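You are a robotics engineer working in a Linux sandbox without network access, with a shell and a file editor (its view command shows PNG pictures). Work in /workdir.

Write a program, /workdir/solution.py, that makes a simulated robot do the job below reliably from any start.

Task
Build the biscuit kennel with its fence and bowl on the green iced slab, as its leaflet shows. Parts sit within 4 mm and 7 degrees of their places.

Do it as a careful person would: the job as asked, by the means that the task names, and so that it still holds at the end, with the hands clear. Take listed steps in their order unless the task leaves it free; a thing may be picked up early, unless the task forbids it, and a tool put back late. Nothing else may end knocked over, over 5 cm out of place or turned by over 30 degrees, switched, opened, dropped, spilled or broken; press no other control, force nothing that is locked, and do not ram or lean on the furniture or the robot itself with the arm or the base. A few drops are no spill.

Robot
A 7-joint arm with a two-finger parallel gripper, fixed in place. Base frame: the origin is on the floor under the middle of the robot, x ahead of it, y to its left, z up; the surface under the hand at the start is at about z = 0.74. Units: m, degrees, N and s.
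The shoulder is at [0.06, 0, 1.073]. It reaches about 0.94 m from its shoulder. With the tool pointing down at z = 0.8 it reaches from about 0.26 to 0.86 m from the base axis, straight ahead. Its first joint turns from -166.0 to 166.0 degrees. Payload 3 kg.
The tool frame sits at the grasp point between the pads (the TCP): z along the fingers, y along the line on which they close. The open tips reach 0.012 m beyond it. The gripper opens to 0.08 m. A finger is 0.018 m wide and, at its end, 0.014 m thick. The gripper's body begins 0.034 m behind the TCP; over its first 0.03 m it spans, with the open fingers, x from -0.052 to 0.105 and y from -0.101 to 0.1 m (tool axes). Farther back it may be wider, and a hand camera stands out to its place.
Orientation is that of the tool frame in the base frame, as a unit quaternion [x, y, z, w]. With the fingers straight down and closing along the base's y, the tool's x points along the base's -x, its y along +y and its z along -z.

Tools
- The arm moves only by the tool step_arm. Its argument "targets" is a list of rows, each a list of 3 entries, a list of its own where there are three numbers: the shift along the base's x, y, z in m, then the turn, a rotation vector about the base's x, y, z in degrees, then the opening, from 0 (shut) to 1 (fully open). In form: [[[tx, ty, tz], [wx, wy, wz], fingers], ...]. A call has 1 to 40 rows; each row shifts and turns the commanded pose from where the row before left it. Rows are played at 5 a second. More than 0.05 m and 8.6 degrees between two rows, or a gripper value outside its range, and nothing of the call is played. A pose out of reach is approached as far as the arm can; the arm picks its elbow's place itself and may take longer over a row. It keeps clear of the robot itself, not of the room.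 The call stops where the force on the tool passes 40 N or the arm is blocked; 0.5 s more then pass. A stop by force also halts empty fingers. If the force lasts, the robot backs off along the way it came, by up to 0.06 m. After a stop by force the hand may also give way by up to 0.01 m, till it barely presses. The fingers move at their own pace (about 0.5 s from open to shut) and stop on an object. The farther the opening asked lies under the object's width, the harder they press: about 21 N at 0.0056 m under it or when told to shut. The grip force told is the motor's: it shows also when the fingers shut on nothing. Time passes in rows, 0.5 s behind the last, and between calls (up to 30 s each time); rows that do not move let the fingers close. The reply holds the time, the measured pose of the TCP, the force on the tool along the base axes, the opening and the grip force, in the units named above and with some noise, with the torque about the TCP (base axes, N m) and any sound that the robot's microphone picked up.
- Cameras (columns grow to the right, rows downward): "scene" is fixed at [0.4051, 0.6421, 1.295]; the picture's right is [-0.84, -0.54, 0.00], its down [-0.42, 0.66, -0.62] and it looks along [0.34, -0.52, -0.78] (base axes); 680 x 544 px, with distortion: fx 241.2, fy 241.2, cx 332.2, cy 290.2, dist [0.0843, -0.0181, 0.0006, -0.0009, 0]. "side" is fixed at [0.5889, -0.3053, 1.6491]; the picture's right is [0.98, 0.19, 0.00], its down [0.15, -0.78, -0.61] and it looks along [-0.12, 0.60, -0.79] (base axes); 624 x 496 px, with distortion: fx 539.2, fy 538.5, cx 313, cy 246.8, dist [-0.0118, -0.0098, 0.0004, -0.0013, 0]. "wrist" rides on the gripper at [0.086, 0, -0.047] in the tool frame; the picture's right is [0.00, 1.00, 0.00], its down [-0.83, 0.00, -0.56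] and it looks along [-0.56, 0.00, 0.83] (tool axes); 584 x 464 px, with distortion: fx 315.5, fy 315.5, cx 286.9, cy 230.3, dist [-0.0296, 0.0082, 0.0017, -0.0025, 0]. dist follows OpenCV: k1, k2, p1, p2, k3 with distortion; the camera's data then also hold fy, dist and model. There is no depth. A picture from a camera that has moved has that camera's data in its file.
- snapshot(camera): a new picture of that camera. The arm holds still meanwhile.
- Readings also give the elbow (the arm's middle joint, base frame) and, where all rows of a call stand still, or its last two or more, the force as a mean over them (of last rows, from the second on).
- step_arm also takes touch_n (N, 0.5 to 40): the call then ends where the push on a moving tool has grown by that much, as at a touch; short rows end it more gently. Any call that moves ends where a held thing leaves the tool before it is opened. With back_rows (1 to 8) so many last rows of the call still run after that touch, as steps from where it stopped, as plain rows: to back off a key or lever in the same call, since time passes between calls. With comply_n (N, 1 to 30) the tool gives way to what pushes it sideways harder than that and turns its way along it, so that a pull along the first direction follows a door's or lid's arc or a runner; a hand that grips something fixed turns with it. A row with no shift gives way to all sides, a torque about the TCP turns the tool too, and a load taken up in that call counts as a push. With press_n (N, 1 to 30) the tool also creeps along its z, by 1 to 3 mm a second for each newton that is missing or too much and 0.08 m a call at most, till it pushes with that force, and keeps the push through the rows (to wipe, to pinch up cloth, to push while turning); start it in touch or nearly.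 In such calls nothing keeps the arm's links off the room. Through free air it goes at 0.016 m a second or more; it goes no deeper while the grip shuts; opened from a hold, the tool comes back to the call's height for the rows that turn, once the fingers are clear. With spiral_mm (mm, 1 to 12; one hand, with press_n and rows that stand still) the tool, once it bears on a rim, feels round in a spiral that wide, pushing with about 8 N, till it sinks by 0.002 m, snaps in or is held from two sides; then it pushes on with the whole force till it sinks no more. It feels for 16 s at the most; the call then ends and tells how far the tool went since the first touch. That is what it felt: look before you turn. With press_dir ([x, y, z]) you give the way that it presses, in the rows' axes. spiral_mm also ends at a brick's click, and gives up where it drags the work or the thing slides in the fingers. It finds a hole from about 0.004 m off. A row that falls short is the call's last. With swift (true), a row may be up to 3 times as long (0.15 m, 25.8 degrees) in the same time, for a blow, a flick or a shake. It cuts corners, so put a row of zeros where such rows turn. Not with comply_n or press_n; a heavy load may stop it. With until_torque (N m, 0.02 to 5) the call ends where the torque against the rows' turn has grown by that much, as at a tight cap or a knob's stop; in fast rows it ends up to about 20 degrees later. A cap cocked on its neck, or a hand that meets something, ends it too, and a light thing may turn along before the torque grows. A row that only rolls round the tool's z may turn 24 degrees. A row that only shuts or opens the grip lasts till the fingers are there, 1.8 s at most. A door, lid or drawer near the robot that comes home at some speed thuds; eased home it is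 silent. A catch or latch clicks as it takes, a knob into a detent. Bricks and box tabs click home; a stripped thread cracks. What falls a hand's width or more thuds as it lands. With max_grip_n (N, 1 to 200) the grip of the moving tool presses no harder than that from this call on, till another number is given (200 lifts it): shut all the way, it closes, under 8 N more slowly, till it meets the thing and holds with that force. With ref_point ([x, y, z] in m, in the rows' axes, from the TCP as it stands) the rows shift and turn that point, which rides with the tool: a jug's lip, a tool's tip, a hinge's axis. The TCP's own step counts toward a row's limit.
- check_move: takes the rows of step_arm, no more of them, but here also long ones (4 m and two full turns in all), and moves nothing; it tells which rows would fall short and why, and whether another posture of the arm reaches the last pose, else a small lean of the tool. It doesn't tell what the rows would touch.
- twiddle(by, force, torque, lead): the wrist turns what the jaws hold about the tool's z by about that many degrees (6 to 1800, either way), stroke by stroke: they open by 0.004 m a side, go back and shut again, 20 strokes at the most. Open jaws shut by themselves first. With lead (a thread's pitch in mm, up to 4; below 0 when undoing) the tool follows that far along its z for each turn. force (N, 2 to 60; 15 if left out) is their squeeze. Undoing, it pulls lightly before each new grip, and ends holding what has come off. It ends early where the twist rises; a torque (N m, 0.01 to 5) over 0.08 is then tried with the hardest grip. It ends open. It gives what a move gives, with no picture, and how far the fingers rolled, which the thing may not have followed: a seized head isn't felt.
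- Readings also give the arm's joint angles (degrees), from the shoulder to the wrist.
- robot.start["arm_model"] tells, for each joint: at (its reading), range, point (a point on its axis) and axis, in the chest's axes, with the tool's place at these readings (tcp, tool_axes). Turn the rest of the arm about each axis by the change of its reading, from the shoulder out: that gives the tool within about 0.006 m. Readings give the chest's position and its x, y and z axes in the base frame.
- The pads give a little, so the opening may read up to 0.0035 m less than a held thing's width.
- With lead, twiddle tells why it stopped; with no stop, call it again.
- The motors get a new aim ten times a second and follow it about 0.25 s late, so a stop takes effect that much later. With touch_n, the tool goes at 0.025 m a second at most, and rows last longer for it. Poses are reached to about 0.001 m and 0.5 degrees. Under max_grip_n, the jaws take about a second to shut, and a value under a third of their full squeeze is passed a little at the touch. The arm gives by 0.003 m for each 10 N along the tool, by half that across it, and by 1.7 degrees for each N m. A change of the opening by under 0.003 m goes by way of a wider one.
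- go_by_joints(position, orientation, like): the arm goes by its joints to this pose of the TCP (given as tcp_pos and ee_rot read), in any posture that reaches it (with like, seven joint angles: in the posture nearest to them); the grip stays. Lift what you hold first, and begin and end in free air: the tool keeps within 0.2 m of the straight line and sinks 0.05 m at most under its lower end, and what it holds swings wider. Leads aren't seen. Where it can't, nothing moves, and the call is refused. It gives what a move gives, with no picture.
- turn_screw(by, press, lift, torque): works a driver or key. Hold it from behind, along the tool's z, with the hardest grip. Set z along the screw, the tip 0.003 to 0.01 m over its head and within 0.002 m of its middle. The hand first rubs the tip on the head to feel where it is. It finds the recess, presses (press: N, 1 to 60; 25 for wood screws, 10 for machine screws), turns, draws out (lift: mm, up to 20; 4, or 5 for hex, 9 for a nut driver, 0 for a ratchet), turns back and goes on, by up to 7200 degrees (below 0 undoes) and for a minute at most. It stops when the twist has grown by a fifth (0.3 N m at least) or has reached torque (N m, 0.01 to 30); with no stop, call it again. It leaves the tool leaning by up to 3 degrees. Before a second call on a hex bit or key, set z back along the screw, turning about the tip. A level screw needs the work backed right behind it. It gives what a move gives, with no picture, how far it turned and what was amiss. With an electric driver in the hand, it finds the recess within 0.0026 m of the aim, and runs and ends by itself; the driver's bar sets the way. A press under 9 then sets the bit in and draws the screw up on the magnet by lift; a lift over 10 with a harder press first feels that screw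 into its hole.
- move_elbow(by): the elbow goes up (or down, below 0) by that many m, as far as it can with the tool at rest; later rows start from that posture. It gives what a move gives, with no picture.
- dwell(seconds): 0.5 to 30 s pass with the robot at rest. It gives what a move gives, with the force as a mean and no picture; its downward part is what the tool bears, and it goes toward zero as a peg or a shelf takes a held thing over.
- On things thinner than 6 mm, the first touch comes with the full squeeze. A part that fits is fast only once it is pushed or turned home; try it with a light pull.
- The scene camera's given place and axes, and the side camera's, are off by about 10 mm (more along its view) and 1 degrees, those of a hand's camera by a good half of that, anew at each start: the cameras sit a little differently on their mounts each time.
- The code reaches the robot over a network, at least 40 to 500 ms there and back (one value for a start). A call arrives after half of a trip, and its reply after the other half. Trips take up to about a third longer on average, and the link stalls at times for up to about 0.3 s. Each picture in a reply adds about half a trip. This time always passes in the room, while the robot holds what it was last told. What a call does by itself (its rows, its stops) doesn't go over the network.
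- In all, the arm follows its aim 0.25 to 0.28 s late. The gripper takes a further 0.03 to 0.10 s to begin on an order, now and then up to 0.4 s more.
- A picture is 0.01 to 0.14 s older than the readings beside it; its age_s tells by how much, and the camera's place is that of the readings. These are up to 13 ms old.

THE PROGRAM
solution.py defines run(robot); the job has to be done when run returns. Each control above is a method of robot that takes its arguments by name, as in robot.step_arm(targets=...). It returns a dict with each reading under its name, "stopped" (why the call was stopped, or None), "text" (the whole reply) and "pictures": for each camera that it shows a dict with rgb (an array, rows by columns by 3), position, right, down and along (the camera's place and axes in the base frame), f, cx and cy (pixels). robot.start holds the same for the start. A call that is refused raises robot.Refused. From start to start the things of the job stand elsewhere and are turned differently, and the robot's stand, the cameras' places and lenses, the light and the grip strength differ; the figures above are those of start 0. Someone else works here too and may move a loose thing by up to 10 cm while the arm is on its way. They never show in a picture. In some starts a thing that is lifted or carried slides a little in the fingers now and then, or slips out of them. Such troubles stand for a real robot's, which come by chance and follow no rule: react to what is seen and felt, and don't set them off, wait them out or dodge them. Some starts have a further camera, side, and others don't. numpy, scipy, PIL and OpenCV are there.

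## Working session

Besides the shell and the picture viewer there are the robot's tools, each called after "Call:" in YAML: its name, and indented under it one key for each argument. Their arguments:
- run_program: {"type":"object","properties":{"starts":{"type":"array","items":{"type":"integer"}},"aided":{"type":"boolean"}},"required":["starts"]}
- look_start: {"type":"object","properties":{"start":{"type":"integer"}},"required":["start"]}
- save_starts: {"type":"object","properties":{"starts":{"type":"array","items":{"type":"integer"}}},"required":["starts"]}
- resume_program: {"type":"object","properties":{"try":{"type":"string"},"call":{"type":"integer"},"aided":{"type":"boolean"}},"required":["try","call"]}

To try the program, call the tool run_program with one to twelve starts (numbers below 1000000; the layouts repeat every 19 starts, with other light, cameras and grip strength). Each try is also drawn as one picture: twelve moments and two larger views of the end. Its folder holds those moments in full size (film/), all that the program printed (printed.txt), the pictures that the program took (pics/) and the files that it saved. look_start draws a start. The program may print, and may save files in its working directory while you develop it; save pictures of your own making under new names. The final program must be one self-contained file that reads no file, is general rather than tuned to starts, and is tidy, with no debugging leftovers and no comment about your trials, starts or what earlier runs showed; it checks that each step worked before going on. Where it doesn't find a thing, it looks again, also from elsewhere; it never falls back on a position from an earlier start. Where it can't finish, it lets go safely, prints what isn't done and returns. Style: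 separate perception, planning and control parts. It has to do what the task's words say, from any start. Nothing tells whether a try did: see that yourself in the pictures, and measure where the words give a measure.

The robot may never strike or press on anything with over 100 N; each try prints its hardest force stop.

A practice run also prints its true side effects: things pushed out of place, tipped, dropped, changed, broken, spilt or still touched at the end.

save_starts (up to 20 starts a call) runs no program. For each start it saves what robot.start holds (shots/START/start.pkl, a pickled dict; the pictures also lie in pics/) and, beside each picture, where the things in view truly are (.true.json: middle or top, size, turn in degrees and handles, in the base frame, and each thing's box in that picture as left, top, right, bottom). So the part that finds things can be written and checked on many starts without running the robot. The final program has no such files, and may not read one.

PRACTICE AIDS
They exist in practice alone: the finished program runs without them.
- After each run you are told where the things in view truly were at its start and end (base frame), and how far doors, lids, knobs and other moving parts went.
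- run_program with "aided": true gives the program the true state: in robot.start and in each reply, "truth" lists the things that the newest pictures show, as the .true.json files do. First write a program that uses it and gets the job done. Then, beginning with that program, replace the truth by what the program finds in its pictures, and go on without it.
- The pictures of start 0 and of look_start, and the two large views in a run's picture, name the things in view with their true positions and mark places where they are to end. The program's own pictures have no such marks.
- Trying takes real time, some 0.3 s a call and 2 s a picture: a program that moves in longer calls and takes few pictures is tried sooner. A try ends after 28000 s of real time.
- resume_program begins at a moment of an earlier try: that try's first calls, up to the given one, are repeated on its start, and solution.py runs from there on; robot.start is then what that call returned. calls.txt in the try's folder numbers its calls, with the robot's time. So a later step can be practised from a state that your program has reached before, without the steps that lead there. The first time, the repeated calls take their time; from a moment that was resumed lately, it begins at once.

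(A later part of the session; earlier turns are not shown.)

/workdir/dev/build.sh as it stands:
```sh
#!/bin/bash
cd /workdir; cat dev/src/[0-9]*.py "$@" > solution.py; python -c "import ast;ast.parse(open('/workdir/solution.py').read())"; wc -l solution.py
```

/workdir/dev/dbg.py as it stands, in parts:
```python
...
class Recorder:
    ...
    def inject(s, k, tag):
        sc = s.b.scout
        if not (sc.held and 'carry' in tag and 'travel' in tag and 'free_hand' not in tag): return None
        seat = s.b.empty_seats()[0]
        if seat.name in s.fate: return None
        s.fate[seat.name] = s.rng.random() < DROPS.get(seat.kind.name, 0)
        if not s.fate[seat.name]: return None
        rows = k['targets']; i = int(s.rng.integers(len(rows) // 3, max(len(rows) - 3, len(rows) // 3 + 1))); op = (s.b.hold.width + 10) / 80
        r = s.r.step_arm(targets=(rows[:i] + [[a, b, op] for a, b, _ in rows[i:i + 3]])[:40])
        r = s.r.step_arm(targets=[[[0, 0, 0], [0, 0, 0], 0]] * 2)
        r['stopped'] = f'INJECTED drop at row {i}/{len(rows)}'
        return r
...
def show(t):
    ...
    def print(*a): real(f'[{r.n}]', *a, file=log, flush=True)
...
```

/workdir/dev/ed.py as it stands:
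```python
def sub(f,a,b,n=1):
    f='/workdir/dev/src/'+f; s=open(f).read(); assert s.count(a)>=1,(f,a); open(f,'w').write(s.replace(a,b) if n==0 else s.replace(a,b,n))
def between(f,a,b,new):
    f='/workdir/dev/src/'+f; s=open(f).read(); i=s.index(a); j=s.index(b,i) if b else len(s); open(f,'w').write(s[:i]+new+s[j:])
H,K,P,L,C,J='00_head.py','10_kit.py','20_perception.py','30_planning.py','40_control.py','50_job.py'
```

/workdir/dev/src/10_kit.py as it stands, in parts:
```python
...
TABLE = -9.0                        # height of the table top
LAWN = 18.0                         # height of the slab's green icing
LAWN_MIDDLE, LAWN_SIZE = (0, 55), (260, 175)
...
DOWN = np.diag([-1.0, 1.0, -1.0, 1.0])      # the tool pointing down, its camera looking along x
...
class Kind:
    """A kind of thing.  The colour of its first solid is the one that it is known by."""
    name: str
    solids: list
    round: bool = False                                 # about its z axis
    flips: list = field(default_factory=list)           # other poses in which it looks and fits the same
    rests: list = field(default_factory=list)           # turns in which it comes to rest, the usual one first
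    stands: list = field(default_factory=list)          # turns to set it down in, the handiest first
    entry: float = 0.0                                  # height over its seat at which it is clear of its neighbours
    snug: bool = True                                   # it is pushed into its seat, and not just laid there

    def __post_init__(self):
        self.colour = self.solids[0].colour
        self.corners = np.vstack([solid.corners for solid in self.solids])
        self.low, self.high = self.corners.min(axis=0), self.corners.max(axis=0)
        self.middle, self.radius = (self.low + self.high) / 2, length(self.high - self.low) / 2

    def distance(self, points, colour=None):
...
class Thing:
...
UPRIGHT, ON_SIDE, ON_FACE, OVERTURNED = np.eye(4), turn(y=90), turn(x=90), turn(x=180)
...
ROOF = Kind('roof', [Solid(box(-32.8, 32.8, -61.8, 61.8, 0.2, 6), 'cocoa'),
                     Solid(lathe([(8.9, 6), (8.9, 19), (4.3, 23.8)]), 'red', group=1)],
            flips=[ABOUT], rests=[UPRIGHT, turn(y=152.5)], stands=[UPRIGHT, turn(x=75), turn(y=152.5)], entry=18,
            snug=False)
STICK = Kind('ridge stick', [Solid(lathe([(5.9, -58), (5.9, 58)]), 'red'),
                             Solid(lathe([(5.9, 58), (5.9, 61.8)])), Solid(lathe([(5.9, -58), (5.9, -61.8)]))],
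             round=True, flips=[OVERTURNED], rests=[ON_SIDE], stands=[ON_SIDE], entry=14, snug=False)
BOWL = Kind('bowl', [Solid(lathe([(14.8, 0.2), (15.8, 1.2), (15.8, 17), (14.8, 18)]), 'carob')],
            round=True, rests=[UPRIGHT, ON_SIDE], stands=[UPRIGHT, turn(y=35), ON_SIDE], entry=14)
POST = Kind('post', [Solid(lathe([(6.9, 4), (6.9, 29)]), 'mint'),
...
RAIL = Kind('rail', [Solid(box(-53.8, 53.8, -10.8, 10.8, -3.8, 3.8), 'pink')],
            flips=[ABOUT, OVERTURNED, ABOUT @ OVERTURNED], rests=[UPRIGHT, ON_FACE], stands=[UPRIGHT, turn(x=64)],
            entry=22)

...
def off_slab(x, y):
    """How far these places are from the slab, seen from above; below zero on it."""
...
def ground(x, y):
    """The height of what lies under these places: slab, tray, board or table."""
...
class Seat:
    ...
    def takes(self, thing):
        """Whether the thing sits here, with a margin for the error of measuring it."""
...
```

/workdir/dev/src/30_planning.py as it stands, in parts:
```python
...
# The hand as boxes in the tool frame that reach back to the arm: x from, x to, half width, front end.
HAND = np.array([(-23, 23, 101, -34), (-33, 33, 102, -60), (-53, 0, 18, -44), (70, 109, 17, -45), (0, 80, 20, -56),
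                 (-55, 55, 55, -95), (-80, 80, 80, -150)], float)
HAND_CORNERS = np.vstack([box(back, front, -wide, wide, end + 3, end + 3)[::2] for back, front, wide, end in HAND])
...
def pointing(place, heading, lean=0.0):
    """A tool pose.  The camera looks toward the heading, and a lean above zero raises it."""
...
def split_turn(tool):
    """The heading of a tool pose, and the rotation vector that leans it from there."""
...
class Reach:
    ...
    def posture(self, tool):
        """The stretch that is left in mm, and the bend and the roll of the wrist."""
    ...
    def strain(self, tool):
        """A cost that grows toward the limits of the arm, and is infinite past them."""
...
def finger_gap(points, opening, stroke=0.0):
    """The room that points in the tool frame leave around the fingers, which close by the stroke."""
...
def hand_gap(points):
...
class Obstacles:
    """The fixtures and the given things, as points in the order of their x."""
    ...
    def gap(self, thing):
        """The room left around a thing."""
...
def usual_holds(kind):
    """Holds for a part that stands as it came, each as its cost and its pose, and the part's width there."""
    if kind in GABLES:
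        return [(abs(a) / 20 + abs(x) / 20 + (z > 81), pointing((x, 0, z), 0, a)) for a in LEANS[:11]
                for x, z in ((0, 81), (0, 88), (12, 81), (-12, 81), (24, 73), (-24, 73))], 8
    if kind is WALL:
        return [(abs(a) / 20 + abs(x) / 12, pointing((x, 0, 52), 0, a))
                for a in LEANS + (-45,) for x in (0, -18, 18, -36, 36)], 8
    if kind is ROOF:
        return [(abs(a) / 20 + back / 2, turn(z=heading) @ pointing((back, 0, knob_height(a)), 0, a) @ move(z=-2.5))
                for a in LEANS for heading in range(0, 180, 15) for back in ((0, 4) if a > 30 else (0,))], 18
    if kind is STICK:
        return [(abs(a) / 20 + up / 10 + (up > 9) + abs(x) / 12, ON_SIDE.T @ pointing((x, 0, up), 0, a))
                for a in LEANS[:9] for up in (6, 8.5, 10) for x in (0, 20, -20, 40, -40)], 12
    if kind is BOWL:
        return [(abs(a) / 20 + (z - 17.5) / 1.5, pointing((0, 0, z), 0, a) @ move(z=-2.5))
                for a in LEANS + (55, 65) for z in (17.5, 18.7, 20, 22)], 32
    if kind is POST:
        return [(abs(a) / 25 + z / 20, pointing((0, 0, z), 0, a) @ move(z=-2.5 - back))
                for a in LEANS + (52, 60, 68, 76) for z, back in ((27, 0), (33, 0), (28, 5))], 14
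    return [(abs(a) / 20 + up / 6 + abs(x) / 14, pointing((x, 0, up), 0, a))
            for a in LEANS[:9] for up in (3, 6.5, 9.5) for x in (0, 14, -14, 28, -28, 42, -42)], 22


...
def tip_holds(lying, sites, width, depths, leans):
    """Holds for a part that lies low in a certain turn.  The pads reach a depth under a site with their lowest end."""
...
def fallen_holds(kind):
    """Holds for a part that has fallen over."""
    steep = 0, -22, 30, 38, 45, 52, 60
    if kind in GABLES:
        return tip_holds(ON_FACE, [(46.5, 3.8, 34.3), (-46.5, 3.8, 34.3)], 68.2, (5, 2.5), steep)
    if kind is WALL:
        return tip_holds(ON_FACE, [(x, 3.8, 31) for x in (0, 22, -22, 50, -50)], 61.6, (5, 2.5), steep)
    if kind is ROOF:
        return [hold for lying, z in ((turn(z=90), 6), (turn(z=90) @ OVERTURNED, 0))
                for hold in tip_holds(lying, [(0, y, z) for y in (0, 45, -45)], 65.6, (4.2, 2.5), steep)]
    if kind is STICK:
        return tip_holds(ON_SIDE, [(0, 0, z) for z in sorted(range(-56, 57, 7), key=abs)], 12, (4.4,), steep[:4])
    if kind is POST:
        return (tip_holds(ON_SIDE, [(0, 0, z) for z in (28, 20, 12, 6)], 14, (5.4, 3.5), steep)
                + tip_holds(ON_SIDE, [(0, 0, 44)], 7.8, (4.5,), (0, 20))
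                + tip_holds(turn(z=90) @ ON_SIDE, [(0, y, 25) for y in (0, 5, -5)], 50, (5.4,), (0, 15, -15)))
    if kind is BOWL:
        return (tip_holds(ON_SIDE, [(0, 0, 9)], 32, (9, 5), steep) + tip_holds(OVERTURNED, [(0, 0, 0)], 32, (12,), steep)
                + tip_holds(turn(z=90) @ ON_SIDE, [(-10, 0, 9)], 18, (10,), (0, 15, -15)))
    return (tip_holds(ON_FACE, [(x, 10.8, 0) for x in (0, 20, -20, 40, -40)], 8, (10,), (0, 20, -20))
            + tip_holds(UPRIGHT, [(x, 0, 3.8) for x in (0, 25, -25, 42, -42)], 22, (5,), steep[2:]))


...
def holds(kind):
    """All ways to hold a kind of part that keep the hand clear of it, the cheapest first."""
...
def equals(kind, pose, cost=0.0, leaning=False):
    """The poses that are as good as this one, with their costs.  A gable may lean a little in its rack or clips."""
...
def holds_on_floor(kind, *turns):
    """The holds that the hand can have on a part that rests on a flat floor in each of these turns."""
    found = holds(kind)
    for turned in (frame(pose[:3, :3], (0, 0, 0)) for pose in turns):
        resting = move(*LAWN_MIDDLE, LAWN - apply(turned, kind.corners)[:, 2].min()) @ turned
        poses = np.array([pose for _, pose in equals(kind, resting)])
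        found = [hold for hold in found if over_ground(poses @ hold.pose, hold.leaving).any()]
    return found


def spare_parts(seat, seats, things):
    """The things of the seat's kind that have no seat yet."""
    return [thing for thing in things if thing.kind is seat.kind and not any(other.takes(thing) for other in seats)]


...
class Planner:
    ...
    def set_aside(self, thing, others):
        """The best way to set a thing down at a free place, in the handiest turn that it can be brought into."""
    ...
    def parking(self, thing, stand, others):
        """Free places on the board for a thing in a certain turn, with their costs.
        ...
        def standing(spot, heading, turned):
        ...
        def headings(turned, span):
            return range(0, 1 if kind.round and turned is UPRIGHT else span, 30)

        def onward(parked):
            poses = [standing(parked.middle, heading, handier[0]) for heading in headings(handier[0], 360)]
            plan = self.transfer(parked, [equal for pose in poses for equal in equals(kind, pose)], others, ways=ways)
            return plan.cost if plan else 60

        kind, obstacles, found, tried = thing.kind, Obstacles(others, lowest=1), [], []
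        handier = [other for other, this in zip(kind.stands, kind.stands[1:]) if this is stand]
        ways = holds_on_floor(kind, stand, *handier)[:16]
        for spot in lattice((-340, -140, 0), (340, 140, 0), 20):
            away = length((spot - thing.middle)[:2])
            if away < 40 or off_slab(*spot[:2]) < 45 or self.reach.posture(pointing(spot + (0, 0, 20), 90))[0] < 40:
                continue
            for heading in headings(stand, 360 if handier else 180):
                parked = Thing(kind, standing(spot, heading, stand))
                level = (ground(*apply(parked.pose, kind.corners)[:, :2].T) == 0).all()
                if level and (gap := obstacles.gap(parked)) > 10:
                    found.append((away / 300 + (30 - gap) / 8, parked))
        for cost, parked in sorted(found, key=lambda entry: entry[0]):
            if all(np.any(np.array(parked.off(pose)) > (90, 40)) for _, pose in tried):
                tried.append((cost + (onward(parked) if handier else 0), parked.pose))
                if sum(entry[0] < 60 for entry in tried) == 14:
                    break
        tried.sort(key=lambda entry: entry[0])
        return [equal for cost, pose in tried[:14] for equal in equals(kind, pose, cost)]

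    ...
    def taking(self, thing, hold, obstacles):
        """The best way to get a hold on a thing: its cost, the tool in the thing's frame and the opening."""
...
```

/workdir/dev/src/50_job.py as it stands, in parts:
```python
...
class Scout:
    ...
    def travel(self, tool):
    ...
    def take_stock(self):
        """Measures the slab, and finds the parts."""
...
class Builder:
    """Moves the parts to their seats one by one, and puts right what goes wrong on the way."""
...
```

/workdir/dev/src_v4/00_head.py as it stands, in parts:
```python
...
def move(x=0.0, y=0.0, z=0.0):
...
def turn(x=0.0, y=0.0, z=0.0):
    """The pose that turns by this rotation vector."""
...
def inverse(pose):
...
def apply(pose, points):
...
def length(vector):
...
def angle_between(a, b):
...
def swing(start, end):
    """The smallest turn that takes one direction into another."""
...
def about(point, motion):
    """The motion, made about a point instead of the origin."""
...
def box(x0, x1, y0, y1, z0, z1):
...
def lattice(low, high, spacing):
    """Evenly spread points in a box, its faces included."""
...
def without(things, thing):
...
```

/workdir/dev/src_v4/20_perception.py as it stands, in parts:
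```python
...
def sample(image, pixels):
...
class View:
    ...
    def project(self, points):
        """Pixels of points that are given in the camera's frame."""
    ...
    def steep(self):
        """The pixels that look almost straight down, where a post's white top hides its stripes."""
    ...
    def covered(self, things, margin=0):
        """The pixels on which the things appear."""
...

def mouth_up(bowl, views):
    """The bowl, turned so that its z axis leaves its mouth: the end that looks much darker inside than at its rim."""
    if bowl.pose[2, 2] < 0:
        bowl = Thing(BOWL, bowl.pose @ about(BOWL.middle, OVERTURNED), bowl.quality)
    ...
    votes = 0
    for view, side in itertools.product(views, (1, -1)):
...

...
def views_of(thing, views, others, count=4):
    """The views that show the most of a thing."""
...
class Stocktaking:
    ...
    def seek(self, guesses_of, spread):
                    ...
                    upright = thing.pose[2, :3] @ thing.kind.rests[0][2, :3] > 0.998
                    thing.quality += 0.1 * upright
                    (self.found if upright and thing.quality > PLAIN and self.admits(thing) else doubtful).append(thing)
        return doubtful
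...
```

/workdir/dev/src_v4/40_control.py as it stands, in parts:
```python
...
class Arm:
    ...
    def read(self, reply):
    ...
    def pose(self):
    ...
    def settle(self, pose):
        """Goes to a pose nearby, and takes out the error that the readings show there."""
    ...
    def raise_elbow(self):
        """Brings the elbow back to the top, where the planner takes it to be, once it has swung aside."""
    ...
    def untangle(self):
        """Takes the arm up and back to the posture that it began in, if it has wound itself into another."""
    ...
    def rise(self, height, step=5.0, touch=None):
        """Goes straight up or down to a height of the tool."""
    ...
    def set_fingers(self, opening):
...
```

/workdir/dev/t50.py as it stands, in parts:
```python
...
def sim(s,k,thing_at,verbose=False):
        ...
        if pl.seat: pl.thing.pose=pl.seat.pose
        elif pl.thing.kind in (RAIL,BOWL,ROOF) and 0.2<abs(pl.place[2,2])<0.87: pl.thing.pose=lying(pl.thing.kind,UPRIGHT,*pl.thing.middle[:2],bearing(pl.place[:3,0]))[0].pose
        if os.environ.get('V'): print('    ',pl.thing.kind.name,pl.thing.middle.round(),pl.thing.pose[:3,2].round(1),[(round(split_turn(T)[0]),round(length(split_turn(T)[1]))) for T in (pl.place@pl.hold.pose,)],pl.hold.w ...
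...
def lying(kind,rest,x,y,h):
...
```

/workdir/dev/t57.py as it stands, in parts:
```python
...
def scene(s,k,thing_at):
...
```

```bash
cd /workdir/dev; cat > probe.py <<'E'


np.set_printoptions(suppress=True, precision=1, linewidth=200)
def run(robot):
    b = Builder(robot); b.scout.take_stock(); arm = b.arm; arm.set_fingers(20)
    ob = Obstacles(b.scout.things, lowest=1)
    corners = np.vstack([box(-9, 9, -24, 24, 12, 12), HAND_CORNERS - (0, 0, 3)])
    for lean, roll in [(0, 0), (-32, 0), (-38, 0), (-45, 0), (-52, 0), (-60, 0), (45, 0), (52, 0), (58, 0), (64, 0), (70, 0), (76, 0), (0, 30), (0, -30), (0, 42), (0, -42)]:
        best = None
        for spot in lattice((-340, -120, 0), (340, 120, 0), 20):
            if off_slab(*spot[:2]) < 25: continue
            for h in range(0, 360, 15):
                T = move(*spot) @ turn(z=h) @ turn(y=lean) @ turn(x=roll) @ DOWN
                c = apply(T, corners); low = c[:, 2].min(); T = move(z=-low) @ T
                near = c[c[:, 2] < low + 22]
                if not (ground(*near[:, :2].T) == 0).all() or (abs(near[:, 1]) > 150).any(): continue
                cost = max(b.reach.strain(move(z=z) @ T) for z in (-15, 40, 120))
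                if cost < (best[0] if best else 1.0):
                    U = move(z=-12) @ T; pts = ob.near(U, (-130, -130, -260), (135, 130, 40))
                    if finger_gap(pts, 20) > 6 and hand_gap(pts) > 6: best = cost, T
        if not best: print(lean, roll, 'no place'); continue
        T = best[1]
        try:
            b.scout.travel(move(z=30) @ T); arm.raise_elbow(); arm.settle(move(z=6) @ T)
            hit = arm.rise(T[2, 3] - 14, 1, touch=2)
            print(lean, roll, 'model', round(T[2, 3], 1), 'contact', hit, round(arm.pose[2, 3], 1), 'F', arm.force, 'at', T[:2, 3], np.round(arm.joints), flush=True)
            arm.rise(T[2, 3] + 30, 5)
        except Trouble as t:
            print(lean, roll, 'trouble', t); arm.rise(200, 10); arm.untangle()
    arm.rise(260, 15)
E
./build.sh dev/probe.py
```

```text
2115 solution.py
```

Call:
run_program:
  starts: [3]
  aided: true

```text
start 3: the program ran to its end; ended at 409 s after 120 calls; force stops 0; side effects: none; picture: runs/018_start3/film.png
truly, at the start (base frame, m): closed biscuit gable middle [0.454, 0.557, 0.799], turned -45.0 degrees; biscuit doorway gable middle [0.401, 0.504, 0.799], turned -45.0 degrees; biscuit side wall middle [0.348, 0.451, 0.78], turned -45.0 degrees; biscuit side wall middle [0.295, 0.398, 0.78], turned -45.0 degrees; dark biscuit roof middle [0.776, 0.193, 0.761], turned -45.0 degrees; dark biscuit roof middle [0.841, 0.094, 0.761], turned 145.0 degrees; red striped ridge stick middle [0.737, 0.076, 0.763], turned 45.0 degrees; green striped fence post middle [0.507, 0.472, 0.774], turned 48.0 degrees; green striped fence post middle [0.439, 0.155, 0.765], turned 159.0 degrees; green striped fence post middle [0.459, 0.121, 0.765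], turned -119.0 degrees; green striped fence post middle [0.337, 0.287, 0.774], turned 161.0 degrees; pink wafer rail middle [0.699, 0.037, 0.76], turned -45.0 degrees; pink wafer rail middle [0.66, -0.002, 0.76], turned -45.0 degrees; little carob bowl middle [0.573, 0.084, 0.758], turned -98.0 degrees
truly, at the end (base frame, m): closed biscuit gable middle [0.454, 0.557, 0.799], turned -45.0 degrees; biscuit doorway gable middle [0.401, 0.504, 0.799], turned -45.0 degrees; biscuit side wall middle [0.348, 0.451, 0.78], turned -45.0 degrees; biscuit side wall middle [0.295, 0.398, 0.78], turned -45.0 degrees; dark biscuit roof middle [0.776, 0.193, 0.761], turned -45.0 degrees; dark biscuit roof middle [0.841, 0.094, 0.761], turned 145.0 degrees; red striped ridge stick middle [0.737, 0.076, 0.763], turned 45.0 degrees; green striped fence post middle [0.507, 0.472, 0.774], turned 48.0 degrees; green striped fence post middle [0.439, 0.155, 0.765], turned 159.0 degrees; green striped fence post middle [0.459, 0.121, 0.765], turned -119.0 degrees; green striped fence post middle [0.337, 0.287, 0.774], turned 161.0 degrees; pink wafer rail middle [0.699, 0.037, 0.76], turned -45.0 degrees; pink wafer rail middle [0.66, -0.002, 0.76], turned -45.0 degrees; little carob bowl middle [0.573, 0.084, 0.758], turned -98.0 degrees; white baking board middle [0.564, 0.284, 0.751], turned -45.0 degrees; iced lawn slab middle [0.603, 0.323, 0.763], turned -45.0 degrees
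0 0 model 12.0 contact True 11.9 F [1.1 0.7 0.1] at [160.  80.] [  22.   54.   -5.   83.    6.   44. -120.]
-32 0 no place
-38 0 model 31.6 contact True 19.0 F [-1.1  0.6  0.1] at [-180. -100.] [  17.   30.   21.  132.   37.   42. -146.]
-45 0 model 45.3 contact True 32.4 F [ 1.   0.4 -0.5] at [320.  20.] [  -7.   58.    7.   78.   55.   49. -118.]
-52 0 model 58.2 contact False 44.6 F [ 1.   0.3 -0.1] at [320.  20.] [ -11.   58.   11.   78.   58.   52. -121.]
-60 0 model 71.9 contact True 59.4 F [-0.4 -0.7  0.4] at [320.  20.] [ -14.   58.   13.   78.   63.   56. -126.]
45 0 no place
52 0 no place
58 0 no place
64 0 no place
70 0 no place
76 0 no place
0 30 model 22.4 contact True 22.1 F [ 0.4 -0.4  0.6] at [  80. -120.] [ 15.  35.  -2. 115.  18.  58. -76.]
0 -30 model 22.4 contact True 22.3 F [ 0.4  0.4 -0. ] at [ 100. -120.] [ 34.  40. -22. 110.  22.  65.  88.]
0 42 model 42.3 contact True 35.9 F [ 0.2 -0.1  0.5] at [ 20. -80.] [  9.  35.   6. 117.  38.  59. -59.]
0 -42 model 42.3 contact True 35.7 F [ 0.2 -0.4  1. ] at [180. -80.] [ 38.  36. -25. 121. -76.  24.  46.]
```

```bash
cd /workdir/dev; python - <<'E'
s=open('probe.py').read()
s=s.replace("[(0, 0), (-32, 0), (-38, 0), (-45, 0), (-52, 0), (-60, 0), (45, 0), (52, 0), (58, 0), (64, 0), (70, 0), (76, 0), (0, 30), (0, -30), (0, 42), (0, -42)]","[(45, 0), (52, 0), (58, 0), (64, 0), (70, 0), (76, 0), (-68, 0), (0, 36), (0, 50), (0, 60), (35, 30), (-30, 25)]")
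s=s.replace("near = c[c[:, 2] < low + 22]","near = c[c[:, 2] < low + 6]").replace("else 1.0)","else 3.0)").replace("(-15, 40, 120)","(-15, 40)").replace("U = move(z=-12) @ T","U = move(z=-6) @ T").replace("> 6 and hand_gap(pts) > 6","> 3 and hand_gap(pts) > 3").replace("T[2, 3] - 14","T[2, 3] - 20")
s=s.replace("lattice((-340, -120, 0), (340, 120, 0), 20)","lattice((-380, -150, 0), (380, 150, 0), 20)")
open('probe.py','w').write(s)
E
./build.sh dev/probe.py
```

```text
2115 solution.py
```

Call:
run_program:
  starts: [1]
  aided: true

```text
start 1: the program ran to its end; ended at 451 s after 117 calls; force stops 0; side effects: none; picture: runs/019_start1/film.png
truly, at the start (base frame, m): closed biscuit gable middle [0.454, 0.557, 0.799], turned -45.0 degrees; biscuit doorway gable middle [0.401, 0.504, 0.799], turned -45.0 degrees; biscuit side wall middle [0.348, 0.451, 0.78], turned -45.0 degrees; biscuit side wall middle [0.295, 0.398, 0.78], turned -45.0 degrees; dark biscuit roof middle [0.776, 0.193, 0.761], turned -45.0 degrees; dark biscuit roof middle [0.851, 0.118, 0.761], turned -45.0 degrees; red striped ridge stick middle [0.737, 0.076, 0.763], turned 45.0 degrees; green striped fence post middle [0.583, 0.07, 0.774], turned -40.0 degrees; green striped fence post middle [0.417, 0.424, 0.774], turned 151.0 degrees; green striped fence post middle [0.491, 0.09, 0.765], turned -81.0 degrees; green striped fence post middle [0.452, 0.289, 0.774], turned 88.0 degrees; pink wafer rail middle [0.699, 0.037, 0.76], turned -45.0 degrees; pink wafer rail middle [0.66, -0.002, 0.76], turned -45.0 degrees; little carob bowl middle [0.406, 0.183, 0.75], turned 107.0 degrees; white baking board middle [0.564, 0.284, 0.751], turned -45.0 degrees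; iced lawn slab middle [0.603, 0.323, 0.763], turned -45.0 degrees
truly, at the end (base frame, m): closed biscuit gable middle [0.454, 0.557, 0.799], turned -45.0 degrees; biscuit doorway gable middle [0.401, 0.504, 0.799], turned -45.0 degrees; biscuit side wall middle [0.348, 0.451, 0.78], turned -45.0 degrees; biscuit side wall middle [0.295, 0.398, 0.78], turned -45.0 degrees; dark biscuit roof middle [0.776, 0.193, 0.761], turned -45.0 degrees; dark biscuit roof middle [0.851, 0.118, 0.761], turned -45.0 degrees; red striped ridge stick middle [0.737, 0.076, 0.763], turned 45.0 degrees; green striped fence post middle [0.583, 0.07, 0.774], turned -40.0 degrees; green striped fence post middle [0.417, 0.424, 0.774], turned 151.0 degrees; green striped fence post middle [0.491, 0.09, 0.765], turned -81.0 degrees; green striped fence post middle [0.452, 0.289, 0.774], turned 88.0 degrees; pink wafer rail middle [0.699, 0.037, 0.76], turned -45.0 degrees; pink wafer rail middle [0.66, -0.002, 0.76], turned -45.0 degrees; little carob bowl middle [0.406, 0.183, 0.75], turned 107.0 degrees; white baking board middle [0.564, 0.284, 0.751], turned -45.0 degrees; iced lawn slab middle [0.603, 0.323, 0.763], turned -45.0 degrees
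45 0 model 14.8 contact True 14.7 F [ 0.1 -0.   1.3] at [ 160. -130.] [ 41.  45. -23. 109. -23.  59. -38.]
52 0 no place
58 0 model 21.6 contact True 19.8 F [-0.2 -0.1  0.3] at [360. -50.] [-10.  55.   1.  87.  83.  52.  46.]
64 0 model 28.3 contact True 26.7 F [-0.1 -1.6  0.4] at [360. -50.] [-14.  56.   4.  87.  86.  56.  42.]
70 0 model 34.8 contact True 33.0 F [0.1 0.6 0.4] at [340. -90.] [-18.  66.   2.  70.  62.  86.  43.]
76 0 no place
-68 0 model 84.2 contact True 74.9 F [-0.9 -0.8 -0.2] at [340.  30.] [ -20.   58.   22.   82.   77.   46. -132.]
0 36 model 31.9 contact True 26.3 F [-0.4 -0.6  0.6] at [ 40. -90.] [ 10.  36.   5. 114.  25.  60. -64.]
0 50 model 55.5 contact True 49.3 F [ 0.1 -0.5 -0.4] at [ -20. -110.] [  6.  31.   9. 123.  42.  63. -63.]
0 60 model 70.5 contact True 64.9 F [0.8 0.1 0.1] at [320. -50.] [-12.  50.   3.  90.  71.  63. -44.]
35 30 model 30.4 contact True 23.7 F [0.7 0.1 1.1] at [ 120. -150.] [ 33.  41. -14. 110. -20.  68. -62.]
-30 25 model 25.4 contact True 22.9 F [0.1 0.4 0.4] at [ -60. -150.] [  16.   29.    7.  130.   25.   55. -124.]
```

```bash
cd /workdir/dev; python - <<'E'
from ed import *
between(L,'HAND = np.array(','HAND_CORNERS','''HAND = np.array([(-23, 23, 92, -34), (-23, 23, 100, -39), (-33, 33, 102, -60), (-52, 0, 18, -45), (0, 100, 20, -52),
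                 (0, 109, 20, -61), (-55, 55, 55, -95), (-80, 80, 80, -150)], float)
''')
sub(L,"steep = 0, -22, 30, 38, 45, 52, 60","steep = 0, -22, -30, 30, 38, 45, 49, 60")
sub(L,"12, (4.4,), steep[:4])","12, (4.4,), steep[:5])")
sub(L,"22, (5,), steep[2:]))","22, (5,), steep[3:]))")
sub(L,"        resting = move(*LAWN_MIDDLE, LAWN - apply(turned, kind.corners)[:, 2].min()) @ turned","        resting = move(0, -1000, TABLE - apply(turned, kind.corners)[:, 2].min()) @ turned")
E
python t60.py; (N=8 timeout 500 python t50.py hard/{1_58,1_41,1_8,2_59,2_87,1_7,1_52,1_67,1_47}.pkl > t50_a.txt 2>&1 & N=8 timeout 500 python t50.py hard/{2_17,2_49,2_78,1_25,2_98,2_4,1_10,2_62}.pkl > t50_b.txt 2>&1; wait); cat t50_?.txt
```

```text
8
c3.3 z26 lean60 camup w14 p14; c3.3 z31 lean41 camdown w14 p14; c4.3 z26 lean60 camup w14 p14; c4.3 z31 lean41 camdown w14 p14; c7.3 z26 lean60 camup w14 p6; c7.3 z31 lean41 camdown w14 p6; c8.3 z26 lean60 camup w14 p6; c8.3 z31 lean41 camdown w14 p6
16 -300 60    -   -   -   -   -   -   -   -   -   -   -   -
16 -200 -130   10   9   -   9   9   -   -   9   -   -   -   -
16 -50 -140    9   -   -   -   -   -  10   -   -   -   -   9
16 150 -120    -   -   -   -   -   -   -   -   -   -  10  10
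16 220 60    -   -   -   -   -   -   -   -   -   -   -   -
16 320 100    -   -   -   -   -   -   -  11   -   -  12   -
Counter({'c4.3 z26 lean60 camup w14 p14': 7, 'c4.3 z31 lean41 camdown w14 p14': 5}) 6.3457231521606445
3 -300 60    -   -   -   -   -   -   -   -   -   -   -   -
3 -200 -130   10   9   -   9  11   -   -   -   -   -   -   -
3 -50 -140    9   -   -   -   -   -  10   -   -   -   -   9
3 150 -120    -   -   -   -   -  12   -   -   -   -   9  10
3 220 60    -   -   -   -   -   -   -   -   -   -  12  12
3 320 100    -   -   -   -   -   -  11   -   -   -  11   -
Counter({'c4.3 z26 lean60 camup w14 p14': 8, 'c4.3 z31 lean41 camdown w14 p14': 6}) 7.2975146770477295
1_58 4 post 1 [45. 26. 25.] [-1.  0.  0.] h-130 DRAG DRAG *post>p16 post>S4 post>S3 post>S3 *post>p10 *post>S4 LOOP 69s
1_41 16 post 3 [45. 13. 25.] [-1.  0.  0.] h129 DRAG *post>p23 *post>S10 28s
1_8 17 post 2 [27. 51. 25.] [-1.  0.  0.] h-89 DRAG DRAG DRAG *post>S10 41s
2_59 11 post 3 [71. 45. 25.] [-1.  0.  0.] h14 DRAG *post>p19 *post>S10 30s
2_87 3 post 3 [35. 33. 25.] [-1.  0.  0.] h-38 DRAG DRAG *post>p20 *post>S10 39s
1_7 11 ridge stick [32. 64. 24.] [-1.  0.  0.] h-93 DRAG *stick>S6 23s
1_52 10 side rail [ 69. 105.  29.] [0. 1. 0.] h-34 DRAG DRAG *rail>p71 *rail>S6 34s
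1_67 9 post 2 [ 81. -49.   7.] [-1.  0.  0.] h19 post>S3 post>S3 DRAG *post>p16 *post>S11 35s
1_47 18 side rail [160.  17.   4.] [0. 0. 1.] h-84 rail>S2 DRAG *rail>S8 5s
2_17 10 bowl [ 74. 114.  34.] [-1.  0.  0.] h27 DRAG DRAG *bowl>p14 *bowl>p8 *bowl>S5 65s
2_49 1 front rail [47. 25. 22.] [0. 0. 1.] h136 DRAG *rail>S6 6s
2_78 0 post 3 [-14. -69.   7.] [-1.  0.  0.] h-138 post>S3 DRAG *post>p18 *post>S10 37s
1_25 0 post 4 [ 22. -57.   7.] [-1.  0.  0.] h-35 post>p3 post>p3 *post>p18 post>S3 post>S3 *post>S10 70s
2_98 17 bowl [ 39. 122.  27.] [0. 0. 1.] h0 stick>p5 roof>p7 roof>p13 wall>p3 wall>p4 gable>p3 *bowl>p18 gable>S1 LOOP 116s
2_4 6 post 2 [ 69. -55.   7.] [-1.  0.  0.] h34 post>S3 post>S3 DRAG *post>p17 *post>S10 37s
1_10 5 post 1 [-43. -16.  25.] [-1.  0.  0.] h-7 bowl>p5 stick>p6 roof>p7 roof>p14 wall>p2 wall>p3 gable>p3 *post>p69 LOOP 133s
2_62 6 side rail [150.   7.  11.] [0. 1. 0.] h90 rail>S2 DRAG *rail>p67 DRAG *rail>S8 33s
```

```bash
cd /workdir/dev; cat > t61.py <<'E'
from t57 import *
for s in (17,5,0):
    P,t,things,seats=scene(s,5,lambda src,seat,th:Thing(ROOF,move(330,100)))
    roof=[x for x in things if seats[4].takes(x)][0]; others=without(things,roof)+[t]; ob=Obstacles(others)
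    pl=P.set_aside(roof,others); T=roof.pose@pl.pick
    print(s,pl.cost,pl.hold.width,pl.hold.cost,split_turn(T),show(Thing(ROOF,pl.place)),P.taking(roof,pl.hold,ob)[0])
    print(sorted([(round(h.cost+P.taking(roof,h,ob)[0],1),h.width) for h in holds(ROOF)[:150]])[:8])
    print([(round(c,1),p[:2,3].round()) for c,p in P.parking(roof,UPRIGHT,others)[::2]])
E
python t61.py
```

```text
17 6.675098801642923 18 2.791174017474962 (60.00000000000001, array([  0., -35.,   0.])) roof          at [-180.   -20.    -0.2] yaw 0.0 z [0. 0. 1.] q 1.00 0.9762466942383031
[(np.float64(3.6), 18), (np.float64(3.6), 18), (np.float64(3.7), 18), (np.float64(3.7), 18), (np.float64(3.7), 18), (np.float64(3.7), 18), (np.float64(3.7), 18), (np.float64(3.8), 18)]
[(2.6, array([-180.,  -20.])), (2.9, array([ 140., -100.]))]
5 6.806133597028915 18 2.89830662499288 (180.0, array([  0., -27.,   0.])) roof          at [-180.    60.    -0.2] yaw 0.0 z [0. 0. 1.] q 1.00 0.6989050730064629
[(np.float64(3.6), 18), (np.float64(3.6), 18), (np.float64(3.6), 18), (np.float64(3.7), 18), (np.float64(3.7), 18), (np.float64(3.7), 18), (np.float64(3.7), 18), (np.float64(3.8), 18)]
[(2.5, array([-180.,   60.])), (2.9, array([-180.,  -40.]))]
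0 4.785192148868501 18 2.7911740174749715 (105.00000000000001, array([  0., -35.,   0.])) roof          at [200.   80.   -0.2] yaw 0.0 z [0. 0. 1.] q 1.00 0.8606734596549068
[(np.float64(3.6), 18), (np.float64(3.6), 18), (np.float64(3.7), 18), (np.float64(3.7), 18), (np.float64(3.7), 18), (np.float64(3.7), 18), (np.float64(3.7), 18), (np.float64(3.8), 18)]
[(1.0, array([200.,  80.])), (2.5, array([-180.,   60.])), (2.8, array([220.,  60.])), (2.9, array([-180.,  -40.]))]
```

```bash
cd /workdir/dev; python - <<'E'
from ed import *
sub(L,"for spot in lattice((-340, -140, 0), (340, 140, 0), 20):","for spot in lattice((-375, -135, 0), (375, 135, 0), 15):")
sub(L,"if away < 40 or off_slab(*spot[:2]) < 45 or self.reach.posture(pointing(spot + (0, 0, 20), 90))[0] < 40:","if away < 40 or off_slab(*spot[:2]) < 40 or self.reach.posture(pointing(spot + (0, 0, 20), 90))[0] < 20:")
sub(L,"(gap := obstacles.gap(parked)) > 10:","(gap := obstacles.gap(parked)) > 5:")
sub(K,"turn(y=152.5)","turn(y=150)",0)
between(L,"    if kind is ROOF:\n        return [hold for lying","    if kind is STICK:\n        return tip_holds",'''    if kind is ROOF:
        flat = [hold for lying, z in ((turn(z=90), 6), (turn(z=90) @ OVERTURNED, 0))
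                for hold in tip_holds(lying, [(0, y, z) for y in (0, 45, -45)], 65.6, (4.2, 2.5), steep)]
        return flat + tip_holds(turn(z=90) @ ROOF.rests[1], [(0, y, 3) for y in (0, 28, -28)], 60, (17,), steep)
''')
sub(P,'''def mouth_up(bowl''','''def borrowed(thing, views, others):
    """The share of a thing's picture in which its colour may as well be that of one of the others."""
    alike, core = [other for other in others if other.kind.colour == thing.kind.colour], apply(thing.pose, thing.kind.core)
    return np.mean([sample(np.uint8(view.covered(alike)), view.project(apply(inverse(view.camera), core))).mean()
                    for view in views] or [0])


def mouth_up(bowl''')
sub(P,'''                    thing.quality += 0.1 * upright
''','''                    if upright:
                        thing.quality += 0.1
                    else:
                        thing.quality *= 1 - borrowed(thing, views_of(thing, self.views, self.found), self.found) / 2
''')
E
cat > t62.py <<'E'
from t50 import *
for s,k,x,y,h in ((12,5,205,78,20),(3,4,150,-110,100),(5,4,80,60,0),(7,5,-200,0,60)): sim(s,k,lambda *a:lying(ROOF,ROOF.rests[1],x,y,h)[0])
print(apply(ROOF.rests[1],ROOF.solids[0].corners)[:,2].min(),apply(ROOF.rests[1],ROOF.solids[1].corners)[:,2].min())
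E
V=1 N=4 timeout 500 python t62.py
```

```text
     roof [225.  30.  12.] [0. 0. 1.] [(0, 0)] 60
     roof [-15.  60. 108.] [0.6 0.  0.8] [(0, 27)] 18
12 right roof [205.  78.  12.] [-0.5  0.  -0.9] h-160 *roof>p68 *roof>S4 26s
     roof [-85.  60. 108.] [-0.6  0.   0.8] [(180, 27)] 18
     roof [360.  15.  12.] [0. 0. 1.] [(90, 0)] 60
     roof [-15.  60. 108.] [0.6 0.  0.8] [(75, 35)] 18
3 left roof [ 150. -110.   12.] [-0.5  0.  -0.9] h-80 roof>S4 *roof>p22 *roof>S4 32s
     roof [-180.  -45.   12.] [0. 0. 1.] [(90, 0)] 60
     roof [-85.  60. 108.] [-0.6  0.   0.8] [(75, 35)] 18
5 left roof [80. 60. 30.] [-0.5  0.  -0.9] h180 DRAG *roof>p70 *roof>S4 29s
     roof [ 135. -105.   12.] [0. 0. 1.] [(0, 0)] 60
     roof [-15.  60. 108.] [0.6 0.  0.8] [(180, 27)] 18
7 right roof [-200.    0.   24.] [-0.5  0.  -0.9] h-120 *roof>p69 *roof>S4 26s
-21.596152422706627 -22.76140461006964
```

```bash
cd /workdir/dev; python - <<'E'
from ed import *
between(L,"        kind, obstacles, found, tried = thing.kind","        for cost, parked in sorted(found","""        kind, obstacles, found, tried = thing.kind, Obstacles(others, lowest=1), [], []
        topples = kind.topples and stand is kind.stands[1]
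        handier = [other for other, this in zip(kind.stands, kind.stands[1:]) if this is stand and not topples]
        ways = holds_on_floor(kind, stand, *handier)[:16]
        for spot in lattice((-375, -135, 0), (375, 135, 0), 15):
            away = length((spot - thing.middle)[:2])
            if away < 40 or off_slab(*spot[:2]) < 40 or self.reach.posture(pointing(spot + (0, 0, 20), 90))[0] < 20:
                continue
            for heading in headings(stand, 180 if stand is kind.stands[0] else 360):
                parked = Thing(kind, standing(spot, heading, stand))
                resting = toppled(parked) if topples else parked
                level = (ground(*apply(resting.pose, kind.corners)[:, :2].T) == 0).all()
                if level and (gap := obstacles.gap(resting)) > 5:
                    found.append((away / 300 + (30 - gap) / 8, parked))
""")
sub(L,'''def spare_parts(''','''def toppled(thing):
    """The thing as it lies once it has tipped upright about its foot."""
    corners = apply(thing.pose, thing.kind.corners)
    return Thing(thing.kind, about(corners[corners[:, 2].argmin()], swing(thing.pose[:3, 2], (0, 0, 1))) @ thing.pose)


def spare_parts(''')
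sub(K,"    snug: bool = True ","    topples: bool = False                               # from its second stand it falls upright by itself\n    snug: bool = True ")
sub(K,"entry=18,\n            snug=False)","entry=18,\n            topples=True, snug=False)")
sub(K,"stands=[UPRIGHT, turn(y=35), ON_SIDE], entry=14)","stands=[UPRIGHT, turn(y=35), ON_SIDE], entry=14, topples=True)")
sub(K,"turn(x=64)],\n            entry=22)","turn(x=64)],\n            entry=22, topples=True)")
E
python lint.py | head; V=1 N=4 timeout 500 python t62.py > t62.txt & timeout 550 python t5.py 0 1 2 3 4 5 6 7 8 9 10 11 12 13 14 15 16 17 18 > t5_all.txt; wait; cat t62.txt; grep -c . t5_all.txt; grep "PARK\|NO PLAN\|none" t5_all.txt; awk '{for(i=1;i<=NF;i++) if($i=="#" && $(i+1)>8) print}' t5_all.txt
```

```text
undefined x top
undefined show fit
undefined show review
undefined show examine
undefined show work_on
unused ['__post_init__']
attrs? ['snapshot', 'step_arm', 'move_elbow', 'equations', 'go_by_joints', 'Refused', 'as_matrix', 'as_rotvec']
     roof [225.  30.  12.] [0. 0. 1.] [(0, 0)] 60
     roof [-15.  60. 108.] [0.6 0.  0.8] [(0, 27)] 18
12 right roof [205.  78.  12.] [-0.5  0.  -0.9] h-160 *roof>p68 *roof>S4 27s
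     roof [-85.  60. 108.] [-0.6  0.   0.8] [(180, 27)] 18
     roof [360.  15.  12.] [0. 0. 1.] [(90, 0)] 60
     roof [-15.  60. 108.] [0.6 0.  0.8] [(75, 35)] 18
3 left roof [ 150. -110.   12.] [-0.5  0.  -0.9] h-80 roof>S4 *roof>p22 *roof>S4 34s
     roof [-180.  -45.   12.] [0. 0. 1.] [(90, 0)] 60
     roof [-85.  60. 108.] [-0.6  0.   0.8] [(75, 35)] 18
5 left roof [80. 60. 30.] [-0.5  0.  -0.9] h180 DRAG *roof>p70 *roof>S4 31s
     roof [ 135. -105.   12.] [0. 0. 1.] [(0, 0)] 60
     roof [-15.  60. 108.] [0.6 0.  0.8] [(180, 27)] 18
7 right roof [-200.    0.   24.] [-0.5  0.  -0.9] h-120 *roof>p69 *roof>S4 26s
-21.596152422706627 -22.76140461006964
266
17 right roof  [335.  59.] [ 0.  2. 23.] h -132 lean 39 | h -165 lean 39 op 32 PARK roof # 11.5 8.0s
7 right roof  [390.  49.] [ 1.  1. 23.] h -130 lean 39 | h -143 lean 27 op 32  #  8.8 0.7s
10 back gable  [-270.  115.] [-12.   0.  81.] h -179 lean 18 | h -180 lean 16 op 45  # 10.5 2.7s
17 back gable  [-270.  115.] [ 0.  0. 88.] h -180 lean 11 | h   -0 lean  9 op 43  #  9.1 5.2s
17 right roof  [335.  59.] [ 0.  2. 23.] h -132 lean 39 | h -165 lean 39 op 32 PARK roof # 11.5 8.0s
17 bowl        [ -58. -154.] [-1.  0. 22.] h  160 lean 24 | h  150 lean 24 op 46  #  8.5 9.0s
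```

```bash
cd /workdir/dev; sed -i 's/0.2<abs(pl.place\[2,2\])<0.87/0.2<pl.place[2,2]<0.87/' t50.py; cat > t63.py <<'E'
from t57 import *
ways=holds_on_floor(ROOF,ROOF.rests[1]); w2=holds_on_floor(ROOF,ROOF.rests[1],ROOF.stands[1])
def d(h):
    a=ROOF.rests[1]@h.pose; b=min((p@h.pose for _,p in equals(ROOF,ROOF.stands[1])),key=lambda T:T[2,2])
    return f'c{h.cost:.1f} y{h.pose[1,3]:.0f} lean{angle_between(a[:3,2],(0,0,-1)):.0f} cam{a[2,0]:.1f} w{h.width} p{h.play} -> lean {angle_between(b[:3,2],(0,0,-1)):.0f} cam{b[2,0]:.1f} roll{b[2,1]:.2f}'
for h in ways:
    if h.play==14: print(d(h),any(h is x for x in w2))
E
python t63.py
```

```text
c4.5 y0 lean0 cam-0.0 w60 p14 -> lean 103 cam1.0 roll0.13 False
c4.5 y0 lean0 cam0.0 w60 p14 -> lean 103 cam-1.0 roll-0.13 False
c5.4 y28 lean0 cam-0.0 w60 p14 -> lean 103 cam1.0 roll0.13 False
c5.4 y28 lean0 cam0.0 w60 p14 -> lean 103 cam-1.0 roll-0.13 False
c5.4 y-28 lean0 cam-0.0 w60 p14 -> lean 103 cam1.0 roll0.13 False
c5.4 y-28 lean0 cam0.0 w60 p14 -> lean 103 cam-1.0 roll-0.13 False
```

```bash
cd /workdir/dev; python - <<'E'
from ed import *
sub(L,"[(0, y, 3) for y in (0, 28, -28)], 60, (17,), steep)","[(0, y, 3) for y in (0, 40, -40, 46, -46)], 60, (17,), steep)")
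sub(K,"turn(x=75)","turn(x=80)")
E
python t63.py; V=1 N=3 timeout 500 python t62.py
```

```text
c4.5 y0 lean0 cam-0.0 w60 p14 -> lean 99 cam1.0 roll0.09 False
c4.5 y0 lean0 cam0.0 w60 p14 -> lean 99 cam-1.0 roll-0.09 False
c5.8 y40 lean0 cam-0.0 w60 p14 -> lean 99 cam1.0 roll0.09 False
c5.8 y40 lean0 cam0.0 w60 p14 -> lean 99 cam-1.0 roll-0.09 False
c5.8 y-40 lean0 cam-0.0 w60 p14 -> lean 99 cam1.0 roll0.09 False
c5.8 y-40 lean0 cam0.0 w60 p14 -> lean 99 cam-1.0 roll-0.09 False
c5.9 y49 lean49 cam0.8 w60 p14 -> lean 50 cam-0.8 roll-0.09 True
c5.9 y-49 lean49 cam0.8 w60 p14 -> lean 50 cam-0.8 roll0.09 True
c6.0 y46 lean0 cam-0.0 w60 p14 -> lean 99 cam1.0 roll0.09 False
c6.0 y46 lean0 cam0.0 w60 p14 -> lean 99 cam-1.0 roll-0.09 False
c6.0 y-46 lean0 cam-0.0 w60 p14 -> lean 99 cam1.0 roll0.09 False
c6.0 y-46 lean0 cam0.0 w60 p14 -> lean 99 cam-1.0 roll-0.09 False
c6.3 y48 lean45 cam0.7 w60 p14 -> lean 54 cam-0.8 roll-0.09 True
c6.3 y-48 lean45 cam0.7 w60 p14 -> lean 54 cam-0.8 roll0.09 True
c6.9 y46 lean38 cam0.6 w60 p14 -> lean 61 cam-0.9 roll-0.09 True
c6.9 y-46 lean38 cam0.6 w60 p14 -> lean 61 cam-0.9 roll0.09 True
c7.5 y44 lean30 cam-0.5 w60 p14 -> lean 69 cam0.9 roll0.09 True
c7.5 y44 lean30 cam0.5 w60 p14 -> lean 69 cam-0.9 roll-0.09 True
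c7.5 y-44 lean30 cam-0.5 w60 p14 -> lean 69 cam0.9 roll-0.09 True
c7.5 y-44 lean30 cam0.5 w60 p14 -> lean 69 cam-0.9 roll0.09 True
c7.7 y42 lean22 cam-0.4 w60 p14 -> lean 77 cam1.0 roll0.09 True
c7.7 y-42 lean22 cam-0.4 w60 p14 -> lean 77 cam1.0 roll-0.09 True
c8.1 y43 lean49 cam0.8 w60 p14 -> lean 50 cam-0.8 roll-0.09 True
c8.1 y-43 lean49 cam0.8 w60 p14 -> lean 50 cam-0.8 roll0.09 True
c8.9 y42 lean45 cam0.7 w60 p14 -> lean 54 cam-0.8 roll-0.09 True
c8.9 y-42 lean45 cam0.7 w60 p14 -> lean 54 cam-0.8 roll0.09 True
c9.7 y36 lean22 cam-0.4 w60 p14 -> lean 77 cam1.0 roll0.09 True
c9.7 y-36 lean22 cam-0.4 w60 p14 -> lean 77 cam1.0 roll-0.09 True
c10.0 y40 lean38 cam0.6 w60 p14 -> lean 61 cam-0.9 roll-0.09 True
c10.0 y-40 lean38 cam0.6 w60 p14 -> lean 61 cam-0.9 roll0.09 True
c10.4 y38 lean30 cam-0.5 w60 p14 -> lean 69 cam0.9 roll0.09 True
c10.4 y38 lean30 cam0.5 w60 p14 -> lean 69 cam-0.9 roll-0.09 True
c10.4 y-38 lean30 cam-0.5 w60 p14 -> lean 69 cam0.9 roll-0.09 True
c10.4 y-38 lean30 cam0.5 w60 p14 -> lean 69 cam-0.9 roll0.09 True
     roof [180.  45.  63.] [-1.   0.   0.2] [(-34, 77)] 60
     roof [-15.  60. 108.] [0.6 0.  0.8] [(80, 46)] 18
12 right roof [205.  78.  12.] [-0.5  0.  -0.9] h-160 *roof>p14 *roof>S7 15s
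     roof [-85.  60. 108.] [-0.6  0.   0.8] [(180, 27)] 18
     roof [180.  60.  63.] [-1.   0.   0.2] [(147, 69)] 60
     roof [-15.  60. 108.] [0.6 0.  0.8] [(80, 46)] 18
3 left roof [ 150. -110.   12.] [-0.5  0.  -0.9] h-80 roof>S4 *roof>p13 *roof>S7 LOOP 16s
     roof [-330. -120.   12.] [ 0.   0.5 -0.9] [(180, 0)] 60
     roof [-85.  60. 108.] [-0.6  0.   0.8] [(-108, 63)] 18
5 left roof [80. 60. 30.] [-0.5  0.  -0.9] h180 DRAG *roof>p26 roof>S10 LOOP 27s
     roof [ 135. -105.   12.] [-0.  -0.5 -0.9] [(0, 0)] 60
     roof [  75. -105.   63.] [-1.   0.   0.2] [(147, 69)] 60
     roof [-15.  60. 108.] [0.6 0.  0.8] [(54, 30)] 18
7 right roof [-200.    0.   24.] [-0.5  0.  -0.9] h-120 *roof>p21 *roof>p15 *roof>S7 LOOP 35s
-21.596152422706627 -22.76140461006964
```

```bash
cd /workdir/dev; python - <<'E'
from ed import *
sub(L,"46, -46)], 60, (17,), steep)","46, -46)], 58, (17,), steep)")
E
sed -i "s/^LIMIT, DROPS = .*/LIMIT, DROPS = 4200, {'closed gable': .05, 'doorway gable': .1, 'side wall': .1, 'roof': .25, 'ridge stick': .4, 'bowl': .4, 'post': .25, 'rail': .3}/; s/s.rng.integers(len(rows) \/\/ 3, max(len(rows) - 3, len(rows) \/\/ 3 + 1))/s.rng.integers(len(rows) \/\/ 2, max(len(rows) - 3, len(rows) \/\/ 2 + 1))/" dbg.py; grep -n "LIMIT, \|rng.integers" dbg.py | cut -c1-200; ./build.sh dev/dbg.py
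```

```text
6:LIMIT, DROPS = 4200, {'closed gable': .05, 'doorway gable': .1, 'side wall': .1, 'roof': .25, 'ridge stick': .4, 'bowl': .4, 'post': .25, 'rail': .3}
20:        rows = k['targets']; i = int(s.rng.integers(len(rows) // 2, max(len(rows) - 3, len(rows) // 2 + 1))); op = (s.b.hold.width + 10) / 80
2157 solution.py
```

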